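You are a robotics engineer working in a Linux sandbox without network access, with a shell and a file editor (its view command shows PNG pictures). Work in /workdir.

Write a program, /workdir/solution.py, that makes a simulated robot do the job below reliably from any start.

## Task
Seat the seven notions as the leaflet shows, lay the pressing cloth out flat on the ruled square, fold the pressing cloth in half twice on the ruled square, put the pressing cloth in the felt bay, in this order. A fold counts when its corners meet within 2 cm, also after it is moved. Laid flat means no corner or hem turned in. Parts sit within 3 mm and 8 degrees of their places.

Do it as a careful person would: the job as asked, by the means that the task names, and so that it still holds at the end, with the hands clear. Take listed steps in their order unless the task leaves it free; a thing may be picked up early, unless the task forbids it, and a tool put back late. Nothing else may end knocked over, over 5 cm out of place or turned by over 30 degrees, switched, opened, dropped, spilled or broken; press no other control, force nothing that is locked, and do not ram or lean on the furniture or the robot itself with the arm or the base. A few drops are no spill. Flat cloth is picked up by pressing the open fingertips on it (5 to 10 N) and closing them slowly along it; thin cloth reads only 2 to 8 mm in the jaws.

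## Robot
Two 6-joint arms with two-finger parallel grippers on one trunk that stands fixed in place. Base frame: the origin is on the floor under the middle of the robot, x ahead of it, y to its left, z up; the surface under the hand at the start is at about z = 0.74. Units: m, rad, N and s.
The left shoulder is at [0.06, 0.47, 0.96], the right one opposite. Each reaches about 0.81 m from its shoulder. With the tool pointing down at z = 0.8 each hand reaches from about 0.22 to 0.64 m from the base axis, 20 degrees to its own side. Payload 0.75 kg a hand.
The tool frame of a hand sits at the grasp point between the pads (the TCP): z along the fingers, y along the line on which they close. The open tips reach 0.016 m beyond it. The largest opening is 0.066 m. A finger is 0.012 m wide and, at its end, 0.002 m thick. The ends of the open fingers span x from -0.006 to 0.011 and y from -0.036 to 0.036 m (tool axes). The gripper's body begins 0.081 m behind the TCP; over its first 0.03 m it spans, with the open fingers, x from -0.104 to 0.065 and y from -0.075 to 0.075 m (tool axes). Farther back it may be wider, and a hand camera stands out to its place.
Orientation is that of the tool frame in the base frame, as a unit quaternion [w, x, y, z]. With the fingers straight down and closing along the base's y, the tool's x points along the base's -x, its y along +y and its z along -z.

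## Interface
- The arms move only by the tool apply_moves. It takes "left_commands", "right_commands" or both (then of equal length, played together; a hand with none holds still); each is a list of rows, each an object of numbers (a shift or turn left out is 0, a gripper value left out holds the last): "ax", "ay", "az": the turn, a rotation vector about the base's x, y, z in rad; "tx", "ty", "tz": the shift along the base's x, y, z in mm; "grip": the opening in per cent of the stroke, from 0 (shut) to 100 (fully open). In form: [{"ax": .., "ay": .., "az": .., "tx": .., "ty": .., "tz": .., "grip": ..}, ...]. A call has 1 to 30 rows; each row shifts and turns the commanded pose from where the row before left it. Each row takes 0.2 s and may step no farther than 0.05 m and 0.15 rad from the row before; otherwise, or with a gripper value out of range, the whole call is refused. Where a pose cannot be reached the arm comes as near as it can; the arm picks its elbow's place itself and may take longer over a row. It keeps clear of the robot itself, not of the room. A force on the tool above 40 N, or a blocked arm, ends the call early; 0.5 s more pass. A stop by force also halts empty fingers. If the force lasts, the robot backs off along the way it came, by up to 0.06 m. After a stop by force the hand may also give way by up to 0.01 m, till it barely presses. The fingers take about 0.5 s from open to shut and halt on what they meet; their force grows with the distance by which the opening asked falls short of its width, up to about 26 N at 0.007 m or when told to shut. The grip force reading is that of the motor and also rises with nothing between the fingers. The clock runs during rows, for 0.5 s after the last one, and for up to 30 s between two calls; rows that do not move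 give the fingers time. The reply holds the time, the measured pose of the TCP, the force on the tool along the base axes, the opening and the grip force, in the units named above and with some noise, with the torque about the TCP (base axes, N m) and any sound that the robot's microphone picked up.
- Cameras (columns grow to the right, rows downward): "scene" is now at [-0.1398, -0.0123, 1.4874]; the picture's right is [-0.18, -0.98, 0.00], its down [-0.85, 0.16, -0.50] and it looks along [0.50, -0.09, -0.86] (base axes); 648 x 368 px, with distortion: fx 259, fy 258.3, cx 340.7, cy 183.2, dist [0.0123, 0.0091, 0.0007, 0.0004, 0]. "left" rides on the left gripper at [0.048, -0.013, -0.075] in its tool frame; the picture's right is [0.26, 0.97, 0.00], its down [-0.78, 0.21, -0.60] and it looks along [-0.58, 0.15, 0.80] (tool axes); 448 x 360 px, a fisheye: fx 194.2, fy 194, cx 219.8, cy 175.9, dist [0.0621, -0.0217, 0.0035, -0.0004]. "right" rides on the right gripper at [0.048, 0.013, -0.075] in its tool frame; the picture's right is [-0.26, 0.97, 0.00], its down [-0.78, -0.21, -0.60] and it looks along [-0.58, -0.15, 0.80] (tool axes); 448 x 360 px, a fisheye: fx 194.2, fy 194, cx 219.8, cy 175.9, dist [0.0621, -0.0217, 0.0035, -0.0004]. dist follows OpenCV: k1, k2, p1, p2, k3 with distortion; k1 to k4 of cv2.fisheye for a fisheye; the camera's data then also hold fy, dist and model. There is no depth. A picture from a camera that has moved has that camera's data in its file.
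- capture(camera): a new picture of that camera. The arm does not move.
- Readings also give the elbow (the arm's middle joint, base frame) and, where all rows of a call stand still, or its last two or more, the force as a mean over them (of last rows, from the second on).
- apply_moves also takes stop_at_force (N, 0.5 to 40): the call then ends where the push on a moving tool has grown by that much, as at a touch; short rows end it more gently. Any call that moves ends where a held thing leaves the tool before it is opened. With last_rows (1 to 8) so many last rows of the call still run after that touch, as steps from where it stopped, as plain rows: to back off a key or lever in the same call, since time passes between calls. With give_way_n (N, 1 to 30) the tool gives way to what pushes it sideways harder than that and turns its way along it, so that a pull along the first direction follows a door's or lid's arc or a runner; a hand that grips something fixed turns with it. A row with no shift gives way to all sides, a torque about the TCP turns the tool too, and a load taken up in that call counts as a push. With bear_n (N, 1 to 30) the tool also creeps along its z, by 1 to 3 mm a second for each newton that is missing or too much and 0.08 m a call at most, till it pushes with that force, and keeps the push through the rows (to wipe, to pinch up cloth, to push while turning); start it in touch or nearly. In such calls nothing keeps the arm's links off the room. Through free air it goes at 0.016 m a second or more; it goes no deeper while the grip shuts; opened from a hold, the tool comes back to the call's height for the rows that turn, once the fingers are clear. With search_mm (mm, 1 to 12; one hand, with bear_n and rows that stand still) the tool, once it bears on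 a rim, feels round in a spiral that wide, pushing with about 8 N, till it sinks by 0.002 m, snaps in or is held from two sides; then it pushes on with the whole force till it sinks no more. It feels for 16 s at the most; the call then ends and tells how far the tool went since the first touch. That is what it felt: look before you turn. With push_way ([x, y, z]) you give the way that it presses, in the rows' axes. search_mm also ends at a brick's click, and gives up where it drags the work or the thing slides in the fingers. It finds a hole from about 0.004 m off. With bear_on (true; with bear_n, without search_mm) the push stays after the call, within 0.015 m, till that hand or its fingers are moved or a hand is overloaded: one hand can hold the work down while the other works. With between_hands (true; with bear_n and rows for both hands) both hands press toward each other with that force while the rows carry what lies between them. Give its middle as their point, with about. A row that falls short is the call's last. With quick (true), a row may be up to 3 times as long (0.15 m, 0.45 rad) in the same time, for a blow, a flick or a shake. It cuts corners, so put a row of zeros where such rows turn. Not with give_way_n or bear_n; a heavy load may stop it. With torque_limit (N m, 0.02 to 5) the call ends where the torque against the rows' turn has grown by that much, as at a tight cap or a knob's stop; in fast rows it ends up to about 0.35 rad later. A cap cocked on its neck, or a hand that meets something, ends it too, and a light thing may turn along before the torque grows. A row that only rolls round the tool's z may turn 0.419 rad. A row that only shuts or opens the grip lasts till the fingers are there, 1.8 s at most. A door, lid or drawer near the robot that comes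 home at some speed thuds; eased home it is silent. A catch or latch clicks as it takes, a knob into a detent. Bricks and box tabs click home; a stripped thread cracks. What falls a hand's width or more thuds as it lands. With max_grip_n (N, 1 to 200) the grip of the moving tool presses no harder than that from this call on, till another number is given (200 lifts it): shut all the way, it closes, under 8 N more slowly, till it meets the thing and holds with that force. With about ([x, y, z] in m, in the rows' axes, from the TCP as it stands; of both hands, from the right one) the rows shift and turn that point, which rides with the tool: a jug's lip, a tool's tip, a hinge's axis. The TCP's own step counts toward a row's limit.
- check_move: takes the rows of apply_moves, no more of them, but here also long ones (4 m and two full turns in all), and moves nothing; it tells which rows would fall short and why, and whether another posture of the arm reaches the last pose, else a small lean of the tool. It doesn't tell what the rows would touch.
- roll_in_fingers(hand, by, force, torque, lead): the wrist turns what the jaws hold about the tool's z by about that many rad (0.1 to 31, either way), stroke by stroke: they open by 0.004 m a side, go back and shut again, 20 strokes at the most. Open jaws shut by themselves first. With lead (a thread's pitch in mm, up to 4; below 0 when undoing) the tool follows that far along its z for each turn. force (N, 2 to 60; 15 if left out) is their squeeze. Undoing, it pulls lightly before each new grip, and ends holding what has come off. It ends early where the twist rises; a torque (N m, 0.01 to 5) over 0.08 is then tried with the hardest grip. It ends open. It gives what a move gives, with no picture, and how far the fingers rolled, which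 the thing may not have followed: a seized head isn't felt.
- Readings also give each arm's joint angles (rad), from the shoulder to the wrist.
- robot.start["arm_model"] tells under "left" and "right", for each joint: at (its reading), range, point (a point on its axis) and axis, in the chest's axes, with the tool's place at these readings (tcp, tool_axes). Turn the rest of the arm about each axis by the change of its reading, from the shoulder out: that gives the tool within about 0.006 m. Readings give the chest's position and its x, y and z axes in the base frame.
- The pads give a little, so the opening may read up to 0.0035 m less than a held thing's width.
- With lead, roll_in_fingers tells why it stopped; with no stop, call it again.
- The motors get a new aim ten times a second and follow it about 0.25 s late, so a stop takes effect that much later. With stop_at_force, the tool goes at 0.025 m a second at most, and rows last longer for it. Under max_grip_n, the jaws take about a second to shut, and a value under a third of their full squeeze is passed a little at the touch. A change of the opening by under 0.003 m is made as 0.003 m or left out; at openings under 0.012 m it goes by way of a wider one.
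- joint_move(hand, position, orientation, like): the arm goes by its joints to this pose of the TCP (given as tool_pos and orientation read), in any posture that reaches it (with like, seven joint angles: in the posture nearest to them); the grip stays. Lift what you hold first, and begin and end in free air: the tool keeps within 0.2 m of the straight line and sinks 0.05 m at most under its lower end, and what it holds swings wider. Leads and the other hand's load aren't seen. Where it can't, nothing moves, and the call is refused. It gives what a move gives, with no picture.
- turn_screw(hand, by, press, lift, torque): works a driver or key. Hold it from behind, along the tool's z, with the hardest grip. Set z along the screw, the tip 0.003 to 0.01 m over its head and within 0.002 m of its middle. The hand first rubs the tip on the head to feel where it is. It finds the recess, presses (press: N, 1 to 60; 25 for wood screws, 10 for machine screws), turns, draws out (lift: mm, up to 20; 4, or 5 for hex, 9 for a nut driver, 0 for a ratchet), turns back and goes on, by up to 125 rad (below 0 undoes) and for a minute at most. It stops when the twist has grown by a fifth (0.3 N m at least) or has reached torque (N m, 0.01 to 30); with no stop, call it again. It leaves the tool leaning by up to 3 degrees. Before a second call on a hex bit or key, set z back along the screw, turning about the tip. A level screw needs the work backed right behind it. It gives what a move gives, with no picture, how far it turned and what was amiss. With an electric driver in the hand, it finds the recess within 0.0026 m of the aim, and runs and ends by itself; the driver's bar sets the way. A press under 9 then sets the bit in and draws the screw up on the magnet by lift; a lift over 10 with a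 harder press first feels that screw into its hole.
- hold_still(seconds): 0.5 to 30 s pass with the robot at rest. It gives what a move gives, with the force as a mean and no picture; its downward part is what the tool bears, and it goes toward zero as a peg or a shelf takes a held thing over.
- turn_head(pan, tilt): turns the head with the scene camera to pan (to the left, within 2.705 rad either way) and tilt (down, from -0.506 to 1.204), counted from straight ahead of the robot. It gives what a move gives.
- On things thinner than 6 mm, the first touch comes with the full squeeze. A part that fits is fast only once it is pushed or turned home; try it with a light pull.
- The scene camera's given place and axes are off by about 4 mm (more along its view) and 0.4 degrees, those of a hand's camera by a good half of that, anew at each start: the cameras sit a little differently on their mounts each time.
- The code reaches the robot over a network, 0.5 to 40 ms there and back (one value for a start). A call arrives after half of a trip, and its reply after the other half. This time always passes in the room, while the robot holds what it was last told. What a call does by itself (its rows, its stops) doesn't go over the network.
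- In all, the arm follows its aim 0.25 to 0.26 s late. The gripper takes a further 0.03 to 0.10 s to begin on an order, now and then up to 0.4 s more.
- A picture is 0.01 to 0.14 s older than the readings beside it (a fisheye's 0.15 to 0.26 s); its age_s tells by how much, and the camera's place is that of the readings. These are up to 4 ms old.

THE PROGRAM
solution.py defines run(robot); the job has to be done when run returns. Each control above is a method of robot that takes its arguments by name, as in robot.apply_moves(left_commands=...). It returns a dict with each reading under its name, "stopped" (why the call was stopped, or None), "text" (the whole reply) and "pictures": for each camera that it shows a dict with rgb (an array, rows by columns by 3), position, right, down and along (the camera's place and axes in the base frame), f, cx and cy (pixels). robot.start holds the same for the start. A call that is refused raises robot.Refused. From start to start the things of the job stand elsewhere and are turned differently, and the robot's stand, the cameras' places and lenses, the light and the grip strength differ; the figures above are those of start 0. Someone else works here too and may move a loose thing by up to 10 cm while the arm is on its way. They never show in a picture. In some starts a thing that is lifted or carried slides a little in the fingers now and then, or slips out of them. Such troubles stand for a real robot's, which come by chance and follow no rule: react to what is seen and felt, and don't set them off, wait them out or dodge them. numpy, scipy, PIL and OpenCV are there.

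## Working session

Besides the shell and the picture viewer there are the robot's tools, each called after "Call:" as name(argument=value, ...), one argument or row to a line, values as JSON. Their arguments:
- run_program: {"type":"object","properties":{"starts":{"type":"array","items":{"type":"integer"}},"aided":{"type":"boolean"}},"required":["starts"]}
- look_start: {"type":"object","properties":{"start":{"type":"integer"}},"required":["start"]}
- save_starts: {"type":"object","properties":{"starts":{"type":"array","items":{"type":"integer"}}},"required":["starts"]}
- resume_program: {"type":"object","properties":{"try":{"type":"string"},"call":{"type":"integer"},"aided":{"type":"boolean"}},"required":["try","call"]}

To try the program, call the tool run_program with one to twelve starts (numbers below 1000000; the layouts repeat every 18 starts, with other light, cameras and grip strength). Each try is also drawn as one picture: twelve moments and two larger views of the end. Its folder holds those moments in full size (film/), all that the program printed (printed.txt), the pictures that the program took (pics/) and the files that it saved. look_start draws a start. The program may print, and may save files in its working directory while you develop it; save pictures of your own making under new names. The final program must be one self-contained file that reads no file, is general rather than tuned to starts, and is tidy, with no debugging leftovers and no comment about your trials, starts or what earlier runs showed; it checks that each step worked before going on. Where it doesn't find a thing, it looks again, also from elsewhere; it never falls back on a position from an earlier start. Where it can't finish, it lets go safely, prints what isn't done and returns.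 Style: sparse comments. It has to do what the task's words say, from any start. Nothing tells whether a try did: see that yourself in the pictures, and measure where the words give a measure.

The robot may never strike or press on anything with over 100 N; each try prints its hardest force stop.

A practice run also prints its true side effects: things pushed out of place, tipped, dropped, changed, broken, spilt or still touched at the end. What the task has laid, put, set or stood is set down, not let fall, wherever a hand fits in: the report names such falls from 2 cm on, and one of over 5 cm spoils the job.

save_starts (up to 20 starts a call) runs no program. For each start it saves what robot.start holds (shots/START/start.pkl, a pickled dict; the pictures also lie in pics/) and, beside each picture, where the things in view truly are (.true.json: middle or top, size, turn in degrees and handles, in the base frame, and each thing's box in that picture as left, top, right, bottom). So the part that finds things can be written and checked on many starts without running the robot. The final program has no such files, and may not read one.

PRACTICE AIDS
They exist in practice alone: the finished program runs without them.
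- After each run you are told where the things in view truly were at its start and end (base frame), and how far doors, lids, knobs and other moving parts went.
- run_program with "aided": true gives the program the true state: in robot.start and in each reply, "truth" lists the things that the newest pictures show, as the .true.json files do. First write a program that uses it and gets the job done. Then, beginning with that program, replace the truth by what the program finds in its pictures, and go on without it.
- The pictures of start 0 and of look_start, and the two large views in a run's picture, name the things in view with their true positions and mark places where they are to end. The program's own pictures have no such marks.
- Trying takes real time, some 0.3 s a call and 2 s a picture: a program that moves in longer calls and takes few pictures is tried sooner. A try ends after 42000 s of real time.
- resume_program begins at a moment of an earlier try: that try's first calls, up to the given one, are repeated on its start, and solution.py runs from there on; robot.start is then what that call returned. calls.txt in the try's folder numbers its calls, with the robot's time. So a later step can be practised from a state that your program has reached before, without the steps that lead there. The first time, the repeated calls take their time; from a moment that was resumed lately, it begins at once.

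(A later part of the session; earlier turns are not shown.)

View /workdir/view/a.png

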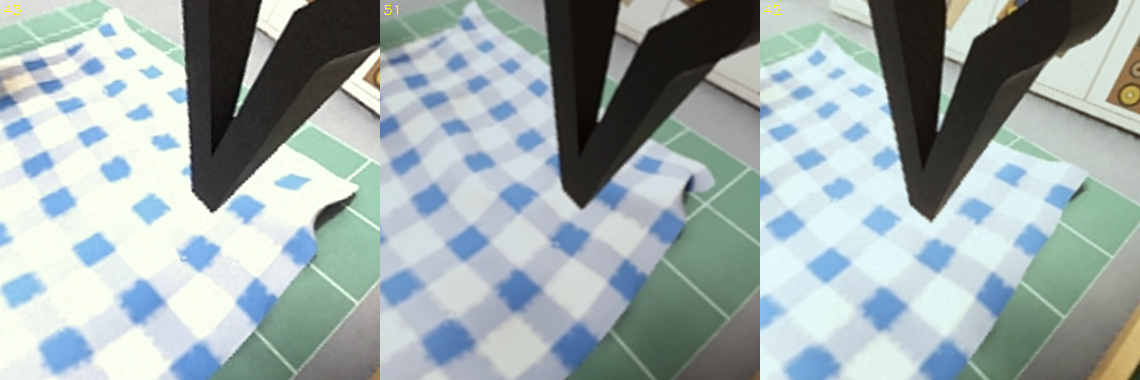

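```bash
cd /workdir && python3 - <<'E'
s=open('src/g_cloth.py').read()
s=s.replace('''def sides_of(corners):''','''def draw_out(rig, arm, corner, pin):
    """Pushes a pleat back off the tip that lies under it and draws that tip out, while the other hand holds the cloth down."""
    other = rig.right if arm is rig.left else rig.left
    put_finger(rig, other, pin, 8.0)
    start, deep, end = (at_height(corner.p + depth * corner.inward, TABLE) for depth in (corner.short - 0.012, corner.short + 0.024, 0.0))
    pose = fingertip(arm, start + UP * 0.004)
    rig.go(arm, [pose.shifted(UP * 0.06), pose.shifted(UP * 0.02), pose], 0.02, width=0.0, within=0.001)
    stroke(rig, arm, [start + UP * 0.004, deep + UP * 0.004], 0, 0.005)
    rig.play({arm: [fingertip(arm, deep)] * 4}, loads=np.array([2, 4, 5, 5]))
    stroke(rig, arm, [deep, end], 5.0, 0.005)
    lift(rig, arm, other)
    rig.park(other)


def sides_of(corners):''')
open('src/g_cloth.py','w').write(s)
E
cat > e82.py <<'E'
def st(tag):
    T=1e3*own(RIG); n=lambda v:length(v[...,:2]).round()
    BRIEF.append(f"{SPY.n} {tag} c1 {(T[1]-at_height(T[0]+T[2]-T[3],740)).round()} sides {n(T-np.roll(T,-1,0))} diag {n(T[:2]-T[2:])} z {(T[:,2]-740).round()}")
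def body(robot):
    rig,L,R=resume(robot)
    for act in Q['acts']+'.':
        c=survey(rig).sheet(); mark(rig,act); st(act); k=close_look(rig,L,c[0]); LOG[-1].update(tag='held '+act,spot=k.p+0.03*k.inward); BRIEF[-1]+=f' short {1e3*k.short:.0f}'
        pin=(c[3].p+c[1].p*2+c[2].p*3)/6
        if act=='B': draw_out(rig,L,k,pin)
        if act=='A': sweep_out(rig,L,k,pin)
E
cat > sp.py <<'E'
from dev import *
ims=[label(zoom(v,v.spot,float(sys.argv[2]),int(sys.argv[3]))[0],r+' '+v.tag[5:]) for r in sys.argv[1].split(',') for v in views(r) if hasattr(v,'spot')]
show('a',montage(ims,int(sys.argv[4]),1.0))
E
./p.sh e82.py 177_start45 'Q=dict(acts="BA")'
```

```text
(no output)
```

Call:
resume_program(
  try="177_start45",
  call=564,
  aided=true,
)

```text
start 45: the program ran to its end; ended at 898 s after 43 calls; force stops 0; side effects: none; picture: runs/178_start45/film.png
truly, at the start (base frame, m): blue cotton reel middle [0.303, 0.128, 0.764], turned -158.0 degrees; red cotton reel middle [0.288, 0.179, 0.764], turned -172.0 degrees; black cotton reel middle [0.456, 0.111, 0.76], turned 163.0 degrees; tailors thimble middle [0.356, 0.145, 0.755], turned -172.0 degrees; round tape measure middle [0.292, 0.275, 0.755], turned 129.0 degrees; little pincushion middle [0.381, 0.22, 0.763], turned 144.0 degrees; chalk pen middle [0.242, 0.127, 0.776], turned -17.0 degrees; pressing cloth middle [0.52, 0.291, 0.756], its own corners [[0.473, 0.396, 0.741], [0.46, 0.25, 0.74], [0.578, 0.237, 0.741], [0.589, 0.386, 0.741]], 30% lying open; ruled square top [0.4, -0.13, 0.74], turned -90.0 degrees; felt bay top [0.475, -0.465, 0.748], turned -90.0 degrees; pink notions tray middle [0.31, 0.209, 0.746], turned -92.0 degrees; leaflet middle [0.715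, -0.148, 0.873], turned -90.0 degrees; wooden fitting tray middle [0.41, -0.465, 0.758], turned -90.0 degrees
truly, at the end (base frame, m): blue cotton reel middle [0.32, -0.375, 0.768], turned 146.0 degrees; red cotton reel middle [0.321, -0.435, 0.768], turned 72.0 degrees; black cotton reel middle [0.321, -0.495, 0.768], turned 46.0 degrees; tailors thimble middle [0.32, -0.555, 0.759], turned 63.0 degrees; round tape measure middle [0.261, -0.386, 0.759], turned -89.0 degrees; little pincushion middle [0.261, -0.47, 0.767], turned 59.0 degrees; chalk pen middle [0.262, -0.55, 0.78], turned -101.0 degrees; pressing cloth middle [0.415, -0.153, 0.741], its own corners [[0.569, -0.002, 0.751], [0.277, -0.004, 0.754], [0.267, -0.297, 0.741], [0.56, -0.3, 0.742]], 99% lying open; ruled square top [0.4, -0.13, 0.74], turned -90.0 degrees; felt bay top [0.473, -0.465, 0.748], turned -90.0 degrees; pink notions tray middle [0.31, 0.209, 0.746], turned -92.0 degrees; wooden fitting tray middle [0.408, -0.465, 0.758], turned -90.0 degrees; leaflet middle [0.715, -0.148, 0.873], turned -90.0 degrees
3 B c1 [ 24. -31.   1.] sides [271. 270. 294. 299.] diag [423. 377.] z [11.  1.  1.  2.] short 27
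21 A c1 [ 6. -5. 14.] sides [287. 293. 293. 298.] diag [422. 406.] z [11. 14.  1.  2.] short 4
40 . c1 [ 1. -5. 14.] sides [292. 293. 293. 298.] diag [422. 410.] z [11. 14.  1.  2.] short 3
```

```bash
cd /workdir; ./p.sh e82.py 167_start40 'Q=dict(acts="BB")'; sed -n '526,531p' runs/167_start40/calls.txt | cut -c1-80
```

```text
526 810.5 s apply_moves
527 815.6 s apply_moves
528 816.6 s hold_still
529 816.6 s capture
530 821.6 s apply_moves
531 822.6 s hold_still
```

Call:
resume_program(
  try="167_start40",
  call=529,
  aided=true,
)

```text
start 40: the program ran to its end; ended at 896 s after 46 calls; force stops 0; side effects: none; picture: runs/179_start40/film.png
truly, at the start (base frame, m): blue cotton reel middle [0.434, 0.161, 0.764], turned 82.0 degrees; red cotton reel middle [0.382, 0.104, 0.764], turned 111.0 degrees; black cotton reel middle [0.446, 0.226, 0.764], turned 150.0 degrees; tailors thimble middle [0.295, 0.111, 0.755], turned 57.0 degrees; round tape measure middle [0.352, 0.318, 0.755], turned 94.0 degrees; little pincushion middle [0.322, 0.226, 0.763], turned 37.0 degrees; chalk pen middle [0.349, 0.177, 0.776], turned -177.0 degrees; pressing cloth middle [0.57, 0.291, 0.756], its own corners [[0.523, 0.396, 0.741], [0.51, 0.25, 0.74], [0.628, 0.237, 0.741], [0.639, 0.386, 0.741]], 30% lying open; ruled square top [0.45, -0.13, 0.74], turned -90.0 degrees; felt bay top [0.525, -0.465, 0.748], turned -90.0 degrees; pink notions tray middle [0.375, 0.215, 0.746], turned -90.0 degrees
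truly, at the end (base frame, m): blue cotton reel middle [0.369, -0.375, 0.768], turned 17.0 degrees; red cotton reel middle [0.37, -0.434, 0.768], turned 3.0 degrees; black cotton reel middle [0.369, -0.495, 0.768], turned 100.0 degrees; tailors thimble middle [0.369, -0.555, 0.759], turned -42.0 degrees; round tape measure middle [0.31, -0.385, 0.759], turned -90.0 degrees; little pincushion middle [0.31, -0.47, 0.767], turned -44.0 degrees; chalk pen middle [0.31, -0.55, 0.78], turned 85.0 degrees; pressing cloth middle [0.435, -0.139, 0.742], its own corners [[0.579, 0.009, 0.752], [0.325, -0.019, 0.74], [0.286, -0.269, 0.741], [0.582, -0.283, 0.741]], 92% lying open; ruled square top [0.45, -0.13, 0.74], turned -90.0 degrees; felt bay top [0.523, -0.465, 0.748], turned -90.0 degrees; pink notions tray middle [0.377, 0.219, 0.746], turned -90.0 degrees; wooden fitting tray middle [0.458, -0.465, 0.758], turned -90.0 degrees
3 B c1 [ 40. -37.   1.] sides [255. 265. 293. 298.] diag [417. 364.] z [11.  1.  1.  1.] short 15
23 B c1 [ 35. -35.   1.] sides [263. 262. 297. 294.] diag [413. 373.] z [12.  1.  1.  1.] short 25
43 . c1 [ 42. -42.   0.] sides [256. 253. 296. 292.] diag [404. 368.] z [12.  0.  1.  1.] short 24
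```

```bash
cd /workdir; python3 sp.py 178,179 0.06 190 6
```

```text
(no output)
```

View /workdir/view/a.png

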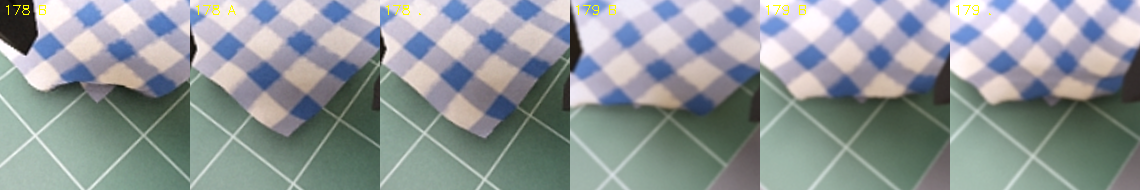

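```bash
cd /workdir && python3 - <<'E'
s=open('src/g_cloth.py').read()
a=s.index('def draw_out'); b=s.index('def sides_of')
s=s[:a]+'''def draw_out(rig, arm, corner, pin):
    """Slips a finger into a pleat and draws out the tip that lies under it, while the other hand holds the cloth down."""
    def at(depth, z):
        return grip.leaning(arm, at_height(corner.p + (corner.short + depth) * corner.inward, TABLE + z), 0.95, 0.03)

    other, grip = rig.right if arm is rig.left else rig.left, SideGrip(rig, [arm], rig.mat.R[:, 0])
    put_finger(rig, other, pin, 8.0)
    rig.go(arm, [at(-0.014, z) for z in (0.06, 0.02, DZ)], 0.02, width=0.03, within=0.001)
    rig.move({arm: at(DD, DZ)}, 0.004)
    keep('held in',rig.look(arm))
    rig.play({arm: [at(DD, 0)] * 4}, loads=np.array([2, 4, 5, 5]))
    rig.play({arm: [at(depth, 0) for depth in np.arange(DD, -0.024, -0.005)]}, loads=5.0)
    lift(rig, arm, other)
    rig.park(other)


'''+s[b:]
open('src/g_cloth.py','w').write(s)
E
./p.sh e82.py 167_start40 'Q=dict(acts="BB");DZ=0.003;DD=0.028'
```

```text
(no output)
```

Call:
resume_program(
  try="167_start40",
  call=529,
  aided=true,
)

```text
start 40: the program ran to its end; ended at 905 s after 51 calls; force stops 1, the hardest at 40 N; side effects: none; picture: runs/180_start40/film.png
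truly, at the start (base frame, m): blue cotton reel middle [0.434, 0.161, 0.764], turned 82.0 degrees; red cotton reel middle [0.382, 0.104, 0.764], turned 111.0 degrees; black cotton reel middle [0.446, 0.226, 0.764], turned 150.0 degrees; tailors thimble middle [0.295, 0.111, 0.755], turned 57.0 degrees; round tape measure middle [0.352, 0.318, 0.755], turned 94.0 degrees; little pincushion middle [0.322, 0.226, 0.763], turned 37.0 degrees; chalk pen middle [0.349, 0.177, 0.776], turned -177.0 degrees; pressing cloth middle [0.57, 0.291, 0.756], its own corners [[0.523, 0.396, 0.741], [0.51, 0.25, 0.74], [0.628, 0.237, 0.741], [0.639, 0.386, 0.741]], 30% lying open; ruled square top [0.45, -0.13, 0.74], turned -90.0 degrees; felt bay top [0.525, -0.465, 0.748], turned -90.0 degrees; pink notions tray middle [0.375, 0.215, 0.746], turned -90.0 degrees
truly, at the end (base frame, m): blue cotton reel middle [0.369, -0.375, 0.768], turned 17.0 degrees; red cotton reel middle [0.37, -0.434, 0.768], turned 3.0 degrees; black cotton reel middle [0.369, -0.495, 0.768], turned 100.0 degrees; tailors thimble middle [0.369, -0.555, 0.759], turned -42.0 degrees; round tape measure middle [0.31, -0.385, 0.759], turned -90.0 degrees; little pincushion middle [0.31, -0.47, 0.767], turned -44.0 degrees; chalk pen middle [0.31, -0.55, 0.78], turned 85.0 degrees; pressing cloth middle [0.44, -0.145, 0.742], its own corners [[0.587, 0.008, 0.751], [0.345, -0.038, 0.741], [0.289, -0.286, 0.741], [0.583, -0.289, 0.741]], 93% lying open; ruled square top [0.45, -0.13, 0.74], turned -90.0 degrees; felt bay top [0.523, -0.465, 0.748], turned -90.0 degrees; pink notions tray middle [0.374, 0.23, 0.746], turned -92.0 degrees; wooden fitting tray middle [0.458, -0.465, 0.758], turned -90.0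 degrees; leaflet middle [0.774, -0.11, 0.873], turned -95.0 degrees
3 B c1 [ 40. -37.   1.] sides [255. 265. 293. 298.] diag [417. 364.] z [11.  1.  1.  1.] short 15
25 B c1 [ 46. -42.   1.] sides [251. 261. 294. 298.] diag [419. 357.] z [11.  1.  1.  1.] short 13
48 . c1 [ 52. -49.   1.] sides [246. 254. 294. 297.] diag [419. 346.] z [11.  1.  1.  1.] short 14
```

```bash
cd /workdir && python3 tr2.py 180 held 5 0.85
```

```text
(no output)
```

View /workdir/view/a.png

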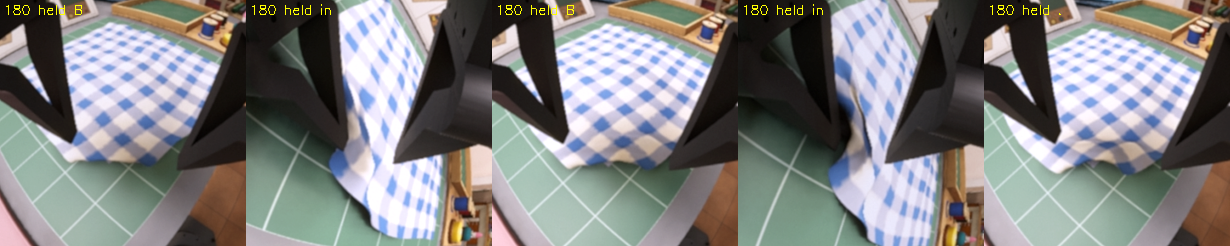

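```bash
cd /workdir && python3 - <<'E'
s=open('src/g_cloth.py').read()
a=s.index('def draw_out'); b=s.index('def sides_of')
s=s[:a]+'''def draw_out(rig, arm, corner, pin):
    """Pushes a pleat back off the tip that lies under it and draws that tip out, while the other hand holds the cloth down."""
    other = rig.right if arm is rig.left else rig.left
    put_finger(rig, other, pin, 8.0)
    start, deep, end = (at_height(corner.p + depth * corner.inward, TABLE) for depth in (corner.short - 0.012, corner.short + 0.024, 0.0))
    pose = fingertip(arm, start + UP * 0.004)
    rig.go(arm, [pose.shifted(UP * 0.06), pose.shifted(UP * 0.02), pose], 0.02, width=0.0, within=0.001)
    stroke(rig, arm, [start + UP * 0.004, deep + UP * 0.004], 0, 0.005)
    rig.play({arm: [fingertip(arm, deep)] * 4}, loads=np.array([2, 4, 5, 5]))
    stroke(rig, arm, [deep, end], 5.0, 0.005)
    lift(rig, arm, other)
    rig.park(other)


'''+s[b:]
open('src/g_cloth.py','w').write(s)
E
cat >> e82.py <<'E'
        if act=='C':
            way=k.inward; edge=at_height(k.p+k.short*way,TABLE); yaw=bearing(way)+np.pi/2
            def at(w,th):
                p=edge+way*(Q['bite']-w/2)+UP*(0.001+abs(th)/2); tilt=turn(np.cross(way,UP)*th/max(w,0.02))
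                return Pose(p-tilt@p,tilt)*touching(p,yaw,0)
            W=np.linspace(Q['bite']+0.012,0.004,12); hover(rig,{L:at(W[0],-0.003)}); look_on_mat(rig,L)
            press(rig,{L:at(W[0],-0.003)},{L:W[0]},5); rig.play({L:[at(w,-0.003) for w in W]},{L:W},5); keep('held shut',rig.look(L))
            W=np.linspace(0.004,0.05,12); rig.play({L:[at(0.004,0.002)]*3},loads=7); rig.play({L:[at(w,0.001) for w in W]},{L:W},7); keep('held open',rig.look(L)); lift(rig,L)
E
./p.sh e82.py 167_start40 'Q=dict(acts="CB",bite=0.026)'
```

```text
(no output)
```

Call:
resume_program(
  try="167_start40",
  call=529,
  aided=true,
)

```text
start 40: the program ran to its end; ended at 893 s after 49 calls; force stops 0; side effects: none; picture: runs/181_start40/film.png
truly, at the start (base frame, m): blue cotton reel middle [0.434, 0.161, 0.764], turned 82.0 degrees; red cotton reel middle [0.382, 0.104, 0.764], turned 111.0 degrees; black cotton reel middle [0.446, 0.226, 0.764], turned 150.0 degrees; tailors thimble middle [0.295, 0.111, 0.755], turned 57.0 degrees; round tape measure middle [0.352, 0.318, 0.755], turned 94.0 degrees; little pincushion middle [0.322, 0.226, 0.763], turned 37.0 degrees; chalk pen middle [0.349, 0.177, 0.776], turned -177.0 degrees; pressing cloth middle [0.57, 0.291, 0.756], its own corners [[0.523, 0.396, 0.741], [0.51, 0.25, 0.74], [0.628, 0.237, 0.741], [0.639, 0.386, 0.741]], 30% lying open; ruled square top [0.45, -0.13, 0.74], turned -90.0 degrees; felt bay top [0.525, -0.465, 0.748], turned -90.0 degrees; pink notions tray middle [0.375, 0.215, 0.746], turned -90.0 degrees
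truly, at the end (base frame, m): blue cotton reel middle [0.369, -0.375, 0.768], turned 17.0 degrees; red cotton reel middle [0.37, -0.434, 0.768], turned 3.0 degrees; black cotton reel middle [0.369, -0.495, 0.768], turned 100.0 degrees; tailors thimble middle [0.369, -0.555, 0.759], turned -42.0 degrees; round tape measure middle [0.31, -0.385, 0.759], turned -90.0 degrees; little pincushion middle [0.31, -0.47, 0.767], turned -44.0 degrees; chalk pen middle [0.31, -0.55, 0.78], turned 85.0 degrees; pressing cloth middle [0.415, -0.125, 0.741], its own corners [[0.566, 0.028, 0.751], [0.304, -0.004, 0.741], [0.27, -0.271, 0.741], [0.564, -0.266, 0.741]], 97% lying open; ruled square top [0.45, -0.13, 0.74], turned -90.0 degrees; felt bay top [0.523, -0.465, 0.748], turned -90.0 degrees; pink notions tray middle [0.377, 0.219, 0.746], turned -90.0 degrees; wooden fitting tray middle [0.458, -0.465, 0.758], turned -90.0 degrees
3 C c1 [ 40. -37.   1.] sides [255. 265. 293. 298.] diag [417. 364.] z [11.  1.  1.  1.] short 15
26 B c1 [ 34. -26.   1.] sides [264. 270. 296. 294.] diag [421. 371.] z [11.  1.  1.  1.] short 0
46 . c1 [ 32. -27.   1.] sides [264. 269. 294. 294.] diag [421. 369.] z [11.  1.  1.  1.] short 0
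```

```bash
cd /workdir && python3 tr2.py 181 held 5 0.85
```

```text
(no output)
```

View /workdir/view/a.png

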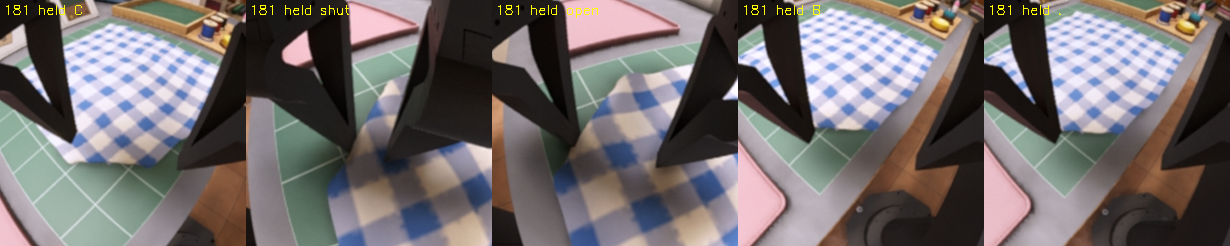

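```bash
cd /workdir; wc -l src/*.py; cat src/i_job.py; cat p.sh; cat e70.py; cat build.py
```

```text
   270 src/a_geometry.py
   295 src/b_robot.py
   144 src/c_mat.py
   206 src/d_cloth_sight.py
   126 src/e_tray_sight.py
   144 src/f_notion_sight.py
   393 src/f_notions.py
   439 src/g_cloth.py
   308 src/h_fold.py
   107 src/i_job.py
  2432 total
WHOLE, STRIP, TURNED_STRIP, QUARTER = (1, 1), (1, 0.5), (0.5, 1), (0.5, 0.5)


def lies_as(cloth, shape, leeway=1):
    """Whether the cloth is a rectangle with these parts of its width across and along the ruled square."""
    corners = cloth.sheet()
    return (corners is not None and abs(cloth.area / (np.prod(shape) * CLOTH ** 2) - 0.99) < 0.11 * leeway
            and np.abs(sides_of(corners) - CLOTH * np.array(shape * 2)).max() < 0.028 * leeway)


def reshape(rig, cloth, step, before, after):
    """The cloth once the step has given it its new shape; None if it has lost the old one instead."""
    for _ in range(5):
        if cloth is None or not lies_as(cloth, before):
            break
        if not step(rig, cloth):
            put_down(rig)
        cloth = survey(rig)
        if lies_as(cloth, after):
            return cloth
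    return None


def spread_and_fold(rig):
    cloth = smooth(rig) if hang_and_lay(rig) else None
    cloth = reshape(rig, cloth, first_fold, WHOLE, STRIP)
    cloth = reshape(rig, cloth, turn_strip, STRIP, TURNED_STRIP)
    return reshape(rig, cloth, second_fold, TURNED_STRIP, QUARTER)


def take_by_fold(rig, cloth):
    """Takes all four layers at the middle of the fold, which lies on the right."""
    arm, corners = rig.right, cloth.sheet()
    grip = SideGrip(rig, [arm], lengthwise(corners))
    edge, left = at_height(0.47 * corners[1].p + 0.53 * corners[2].p, TABLE), grip.inward[arm]
    hover(rig, grip.under({arm: edge}, -0.02, 0))
    seen = close_map(rig, arm, 0.006).outermost(edge - 0.025 * grip.ahead, left, 0.02)
    if seen is None or abs((seen - edge) @ left) > 0.016:
        return False
    grip.scoop({arm: edge + left * ((seen - edge) @ left)}, [(0.006, 0.002), (0.012, 0.002), (0.019, 0.003)])
    if arm.width < 0.002:
        grip.give_up()
        return False
    return True


def lay_in_bay(rig):
    """Draws the cloth by its fold over the wall of the bay, so that the loose corners trail and stay flat."""
    def at(y, z, width=0.0):
        return grip.leaning(arm, rig.tray(BAY + [0, y, z]), 0.76, width)

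    arm, left = rig.right, rig.tray.R[:, 1]
    grip, widths = SideGrip(rig, [arm], rig.tray.R[:, 0]), np.linspace(0, 0.016, 4)[1:]
    rig.move({arm: [arm.pose.shifted(UP * 0.025 - 0.01 * left), at(0.19, 0.06), at(0.08, 0.06), at(0, 0.05), at(-0.05, 0.035),
                    at(-0.045, 0.009)]}, 0.009)
    rig.play({arm: [at(-0.045, 0.009, width) for width in widths]}, {arm: widths})
    rig.let_go([arm], widths[-1], 1)
    rig.move({arm: [arm.pose.shifted(UP * 0.015 - 0.02 * left), arm.pose.shifted(UP * 0.08 - 0.06 * left)]}, 0.008)


def lies_in_bay(rig):
    checks = find_checks(survey(rig).view, rig.mat)
    return checks is not None and (np.abs(rig.tray.local(checks) - BAY)[:, :2] < BAY_SIZE / 2).all()


def stow(rig, cloth, notions):
    draw_taut(rig, cloth)
    for _ in range(6):
        cloth = survey(rig)
        if not lies_as(cloth, QUARTER, 2):
            break
        corners = cloth.sheet()
        fold = bearing(rig.folded_side) + wrap(bearing(lengthwise(corners)) - bearing(rig.folded_side), np.pi / 2)
        angle = wrap(bearing(-rig.tray.R[:, 1]) - fold)
        goal = rig.mat([min(0.425 - rig.mat.p[0], 0.02), rig.cloth_y + 0.035, 0])
        if abs(angle) > 0.3 or length(middle_of(corners) - goal) > 0.035:
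            slide_folded(rig, middle_of(corners), goal, angle + np.clip(angle / 2, -0.3, 0.3))
            rig.folded_side = -rig.tray.R[:, 1]
            continue
        find_tray(rig, notions)
        if take_by_fold(rig, cloth):
            lay_in_bay(rig)
            if lies_in_bay(rig):
                return True
    return False


def run(robot):
    rig, left_to_do = Rig(robot), "seating the notions, folding the cloth and stowing it"
    try:
        rig.park(*rig.arms)
        calibrate_scene(rig)
        for arm in rig.arms[::-1]:
            rig.make_way(arm)
            calibrate_arm(rig, arm)
        notions = seat_notions(rig)
        left_to_do = "folding the cloth and stowing it"
        make_room(rig, notions)
        for _ in range(12):
            cloth = spread_and_fold(rig)
            if cloth is not None and stow(rig, cloth, notions):
                return
        raise Failed("no attempt left the cloth folded in the bay")
    except (Failed, robot.Refused) as trouble:
        put_down(rig)
        rig.park(*rig.arms)
        print(f"Not done: {left_to_do} ({trouble}).")
#!/bin/bash
# p.sh eN.py RUN 'params'
cd /workdir; (echo "$3"; cat $1) > ep.py; ./x.sh ep.py $2
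def corners_mm():
    return (1e3*(np.array(SPY.truth['pressing cloth']['own_corners'])-SPY.truth['ruled square']['top'])).round().astype(int)
def note(tag,ok=True):
    mark(RIG,tag)
    if 'pressing cloth' not in SPY.truth: BRIEF2.append(f"{SPY.n} {tag}{'' if ok else ' NO'}"); return
    T=corners_mm(); g=sorted(int(length(a-b)) for a,b in itertools.combinations(T,2) if length(a-b)<100); g=g[-1:] if len(g)>2 else g
    print('   ',T.tolist(),'top',round(1e3*(SPY.truth['pressing cloth']['top_z']-TABLE)),g)
    BRIEF2.append(f"{SPY.n} {tag}{'' if ok else ' NO'} {g or SPY.truth['pressing cloth']['lies_open']}")
def wrap_fn(name,f,cls=None):
    o=getattr(cls,name) if cls else globals()[name]
    def g(*a,**k):
        r=o(*a,**k); f(r,*a); return r
    setattr(cls,name,g) if cls else globals().__setitem__(name,g)
LAST={}
def say(name,f=lambda r:r,cls=None): wrap_fn(name,lambda r,*a:print(SPY.n,name,None if r is None else f(r),[round(1e3*x.width,1) for x in RIG.arms]),cls)
def shape():
    c=LAST['cloth']; C=c.sheet(); [d for d in LOG if not d['fisheye']][-1]['tag']='state'; print('    area',round(c.area/0.09,3),round(c.enclosed,2),C and round(1e3*c.dent(C)),C and [(mm(k.p)[:2],round(1e3*k.short)) for k in C])
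wrap_fn('survey',lambda r,*a:LAST.update(cloth=r))
def told(r,c,sh,lee=1):
    if LAST.get('told') is not c and sh!=WHOLE: LAST['told']=c; note({STRIP:'f1',TURNED_STRIP:'turn',QUARTER:'f2' if lee==1 else 'q'}[sh],r); shape()
    elif not r: print('   not',sh)
wrap_fn('lies_as',told)
wrap_fn('smooth',lambda r,*a:(note('flat',r is not None),shape()))
wrap_fn('hang_and_lay',lambda r,*a:r or note('hang',False))
wrap_fn('stow',lambda r,*a:(note('stowed',r),LOG[-1].update(tag='state laid')))
wrap_fn('make_room',lambda r,*a:'STATE' in globals() or note('seated'))
for n in 'sweep_out pinch_edge lay_out release_cloth shift_corner shift_cloth take_two_corners first_fold second_fold take_by_fold square_up shake_out put_down'.split(): say(n)
say('loose_corner',lambda p:mm(p)[:2]); say('close_look',lambda c:(mm(c.p)[:2],round(1e3*c.short)))
wrap_fn('choose_pair',lambda *a:LOG[-1].update(tag='state pair'))
say('choose_pair',lambda r:([(mm(c.p)[:2],c.blue,float(round(c.misfit,2))) for c in r[:2]],r[2]))
say('landing',lambda e:([mm(tip_of(x)) for x in RIG.arms],[mm(p)[:2] for p in e.values()],'pressing cloth' in SPY.truth and corners_mm().tolist()),Page)
say('take',cls=Page); say('take',cls=Crease)
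_dt=draw_taut
def draw_taut(rig,cloth):
    if Q.get('taut'): _dt(rig,cloth)
wrap_fn('landing',lambda *a:keep('held page',RIG.look(RIG.right),spot=tip_of(RIG.right)),Page)
def body(robot):
    try: chain(robot)
    finally:
        if Q.get('brief'): BRIEF.append(' | '.join(BRIEF2))
def chain(robot):
    exec(Q.get('do',''),globals())
    if 'STATE' not in globals() and not Q.get('cloth'):
        n=[0]
        def limit(*a):
            n[0]+=1
            if n[0]>Q.get('rounds',2): raise Failed('dev limit')
            return _saf(*a)
        _saf=spread_and_fold; globals()['spread_and_fold']=limit
        return real_run(robot)
    global NOTIONS
    if Q.get('cloth'):
        rig,L,R=begin(robot); NOTIONS=the_notions(); find_tray(rig,NOTIONS); make_room(rig,NOTIONS)
    else: rig,L,R=resume(robot)
    if Q.get('k'): rig.folded_side=np.array(Q['k'],float)
    S=Q.get('first',0); cloth=None
    if S:
        steps=[(first_fold,WHOLE,STRIP),(turn_strip,STRIP,TURNED_STRIP),(second_fold,TURNED_STRIP,QUARTER)]
        cloth=smooth(rig) if S==1 else survey(rig)
        for step in steps[max(S-2,0):Q.get('last',9)-1]: cloth=reshape(rig,cloth,*step)
        if Q.get('last',9)<5 or (cloth is not None and stow(rig,cloth,NOTIONS)): return
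    for k in range(Q.get('rounds',3 if S==0 else 0)):
        if Q.get('last')==1:
            if hang_and_lay(rig) and smooth(rig): return
            continue
        cloth=spread_and_fold(rig)
        if cloth is not None and stow(rig,cloth,NOTIONS): return
import sys, glob, pickle
src="\n\n".join(open(f).read() for f in sorted(glob.glob('/workdir/src/*.py')))
if len(sys.argv)>1:
    src+="\n\n"+open('/workdir/devhook.py').read()+"\n\n"
    if len(sys.argv)>2:
        A=[pickle.load(open(f,'rb'))[1] for r in sys.argv[2].split(',') for f in glob.glob(f'/workdir/runs/{r}*/log.pkl')]
        src+="STATE="+repr(A[0][max(A[0])])+"\nSTATES_AT="+repr({s['clock']:s for S in A for s in S.values() if 'clock' in s})+"\n"
    src+=open(sys.argv[1]).read()
open('/workdir/solution.py','w').write(src)
compile(src,'solution','exec')
```

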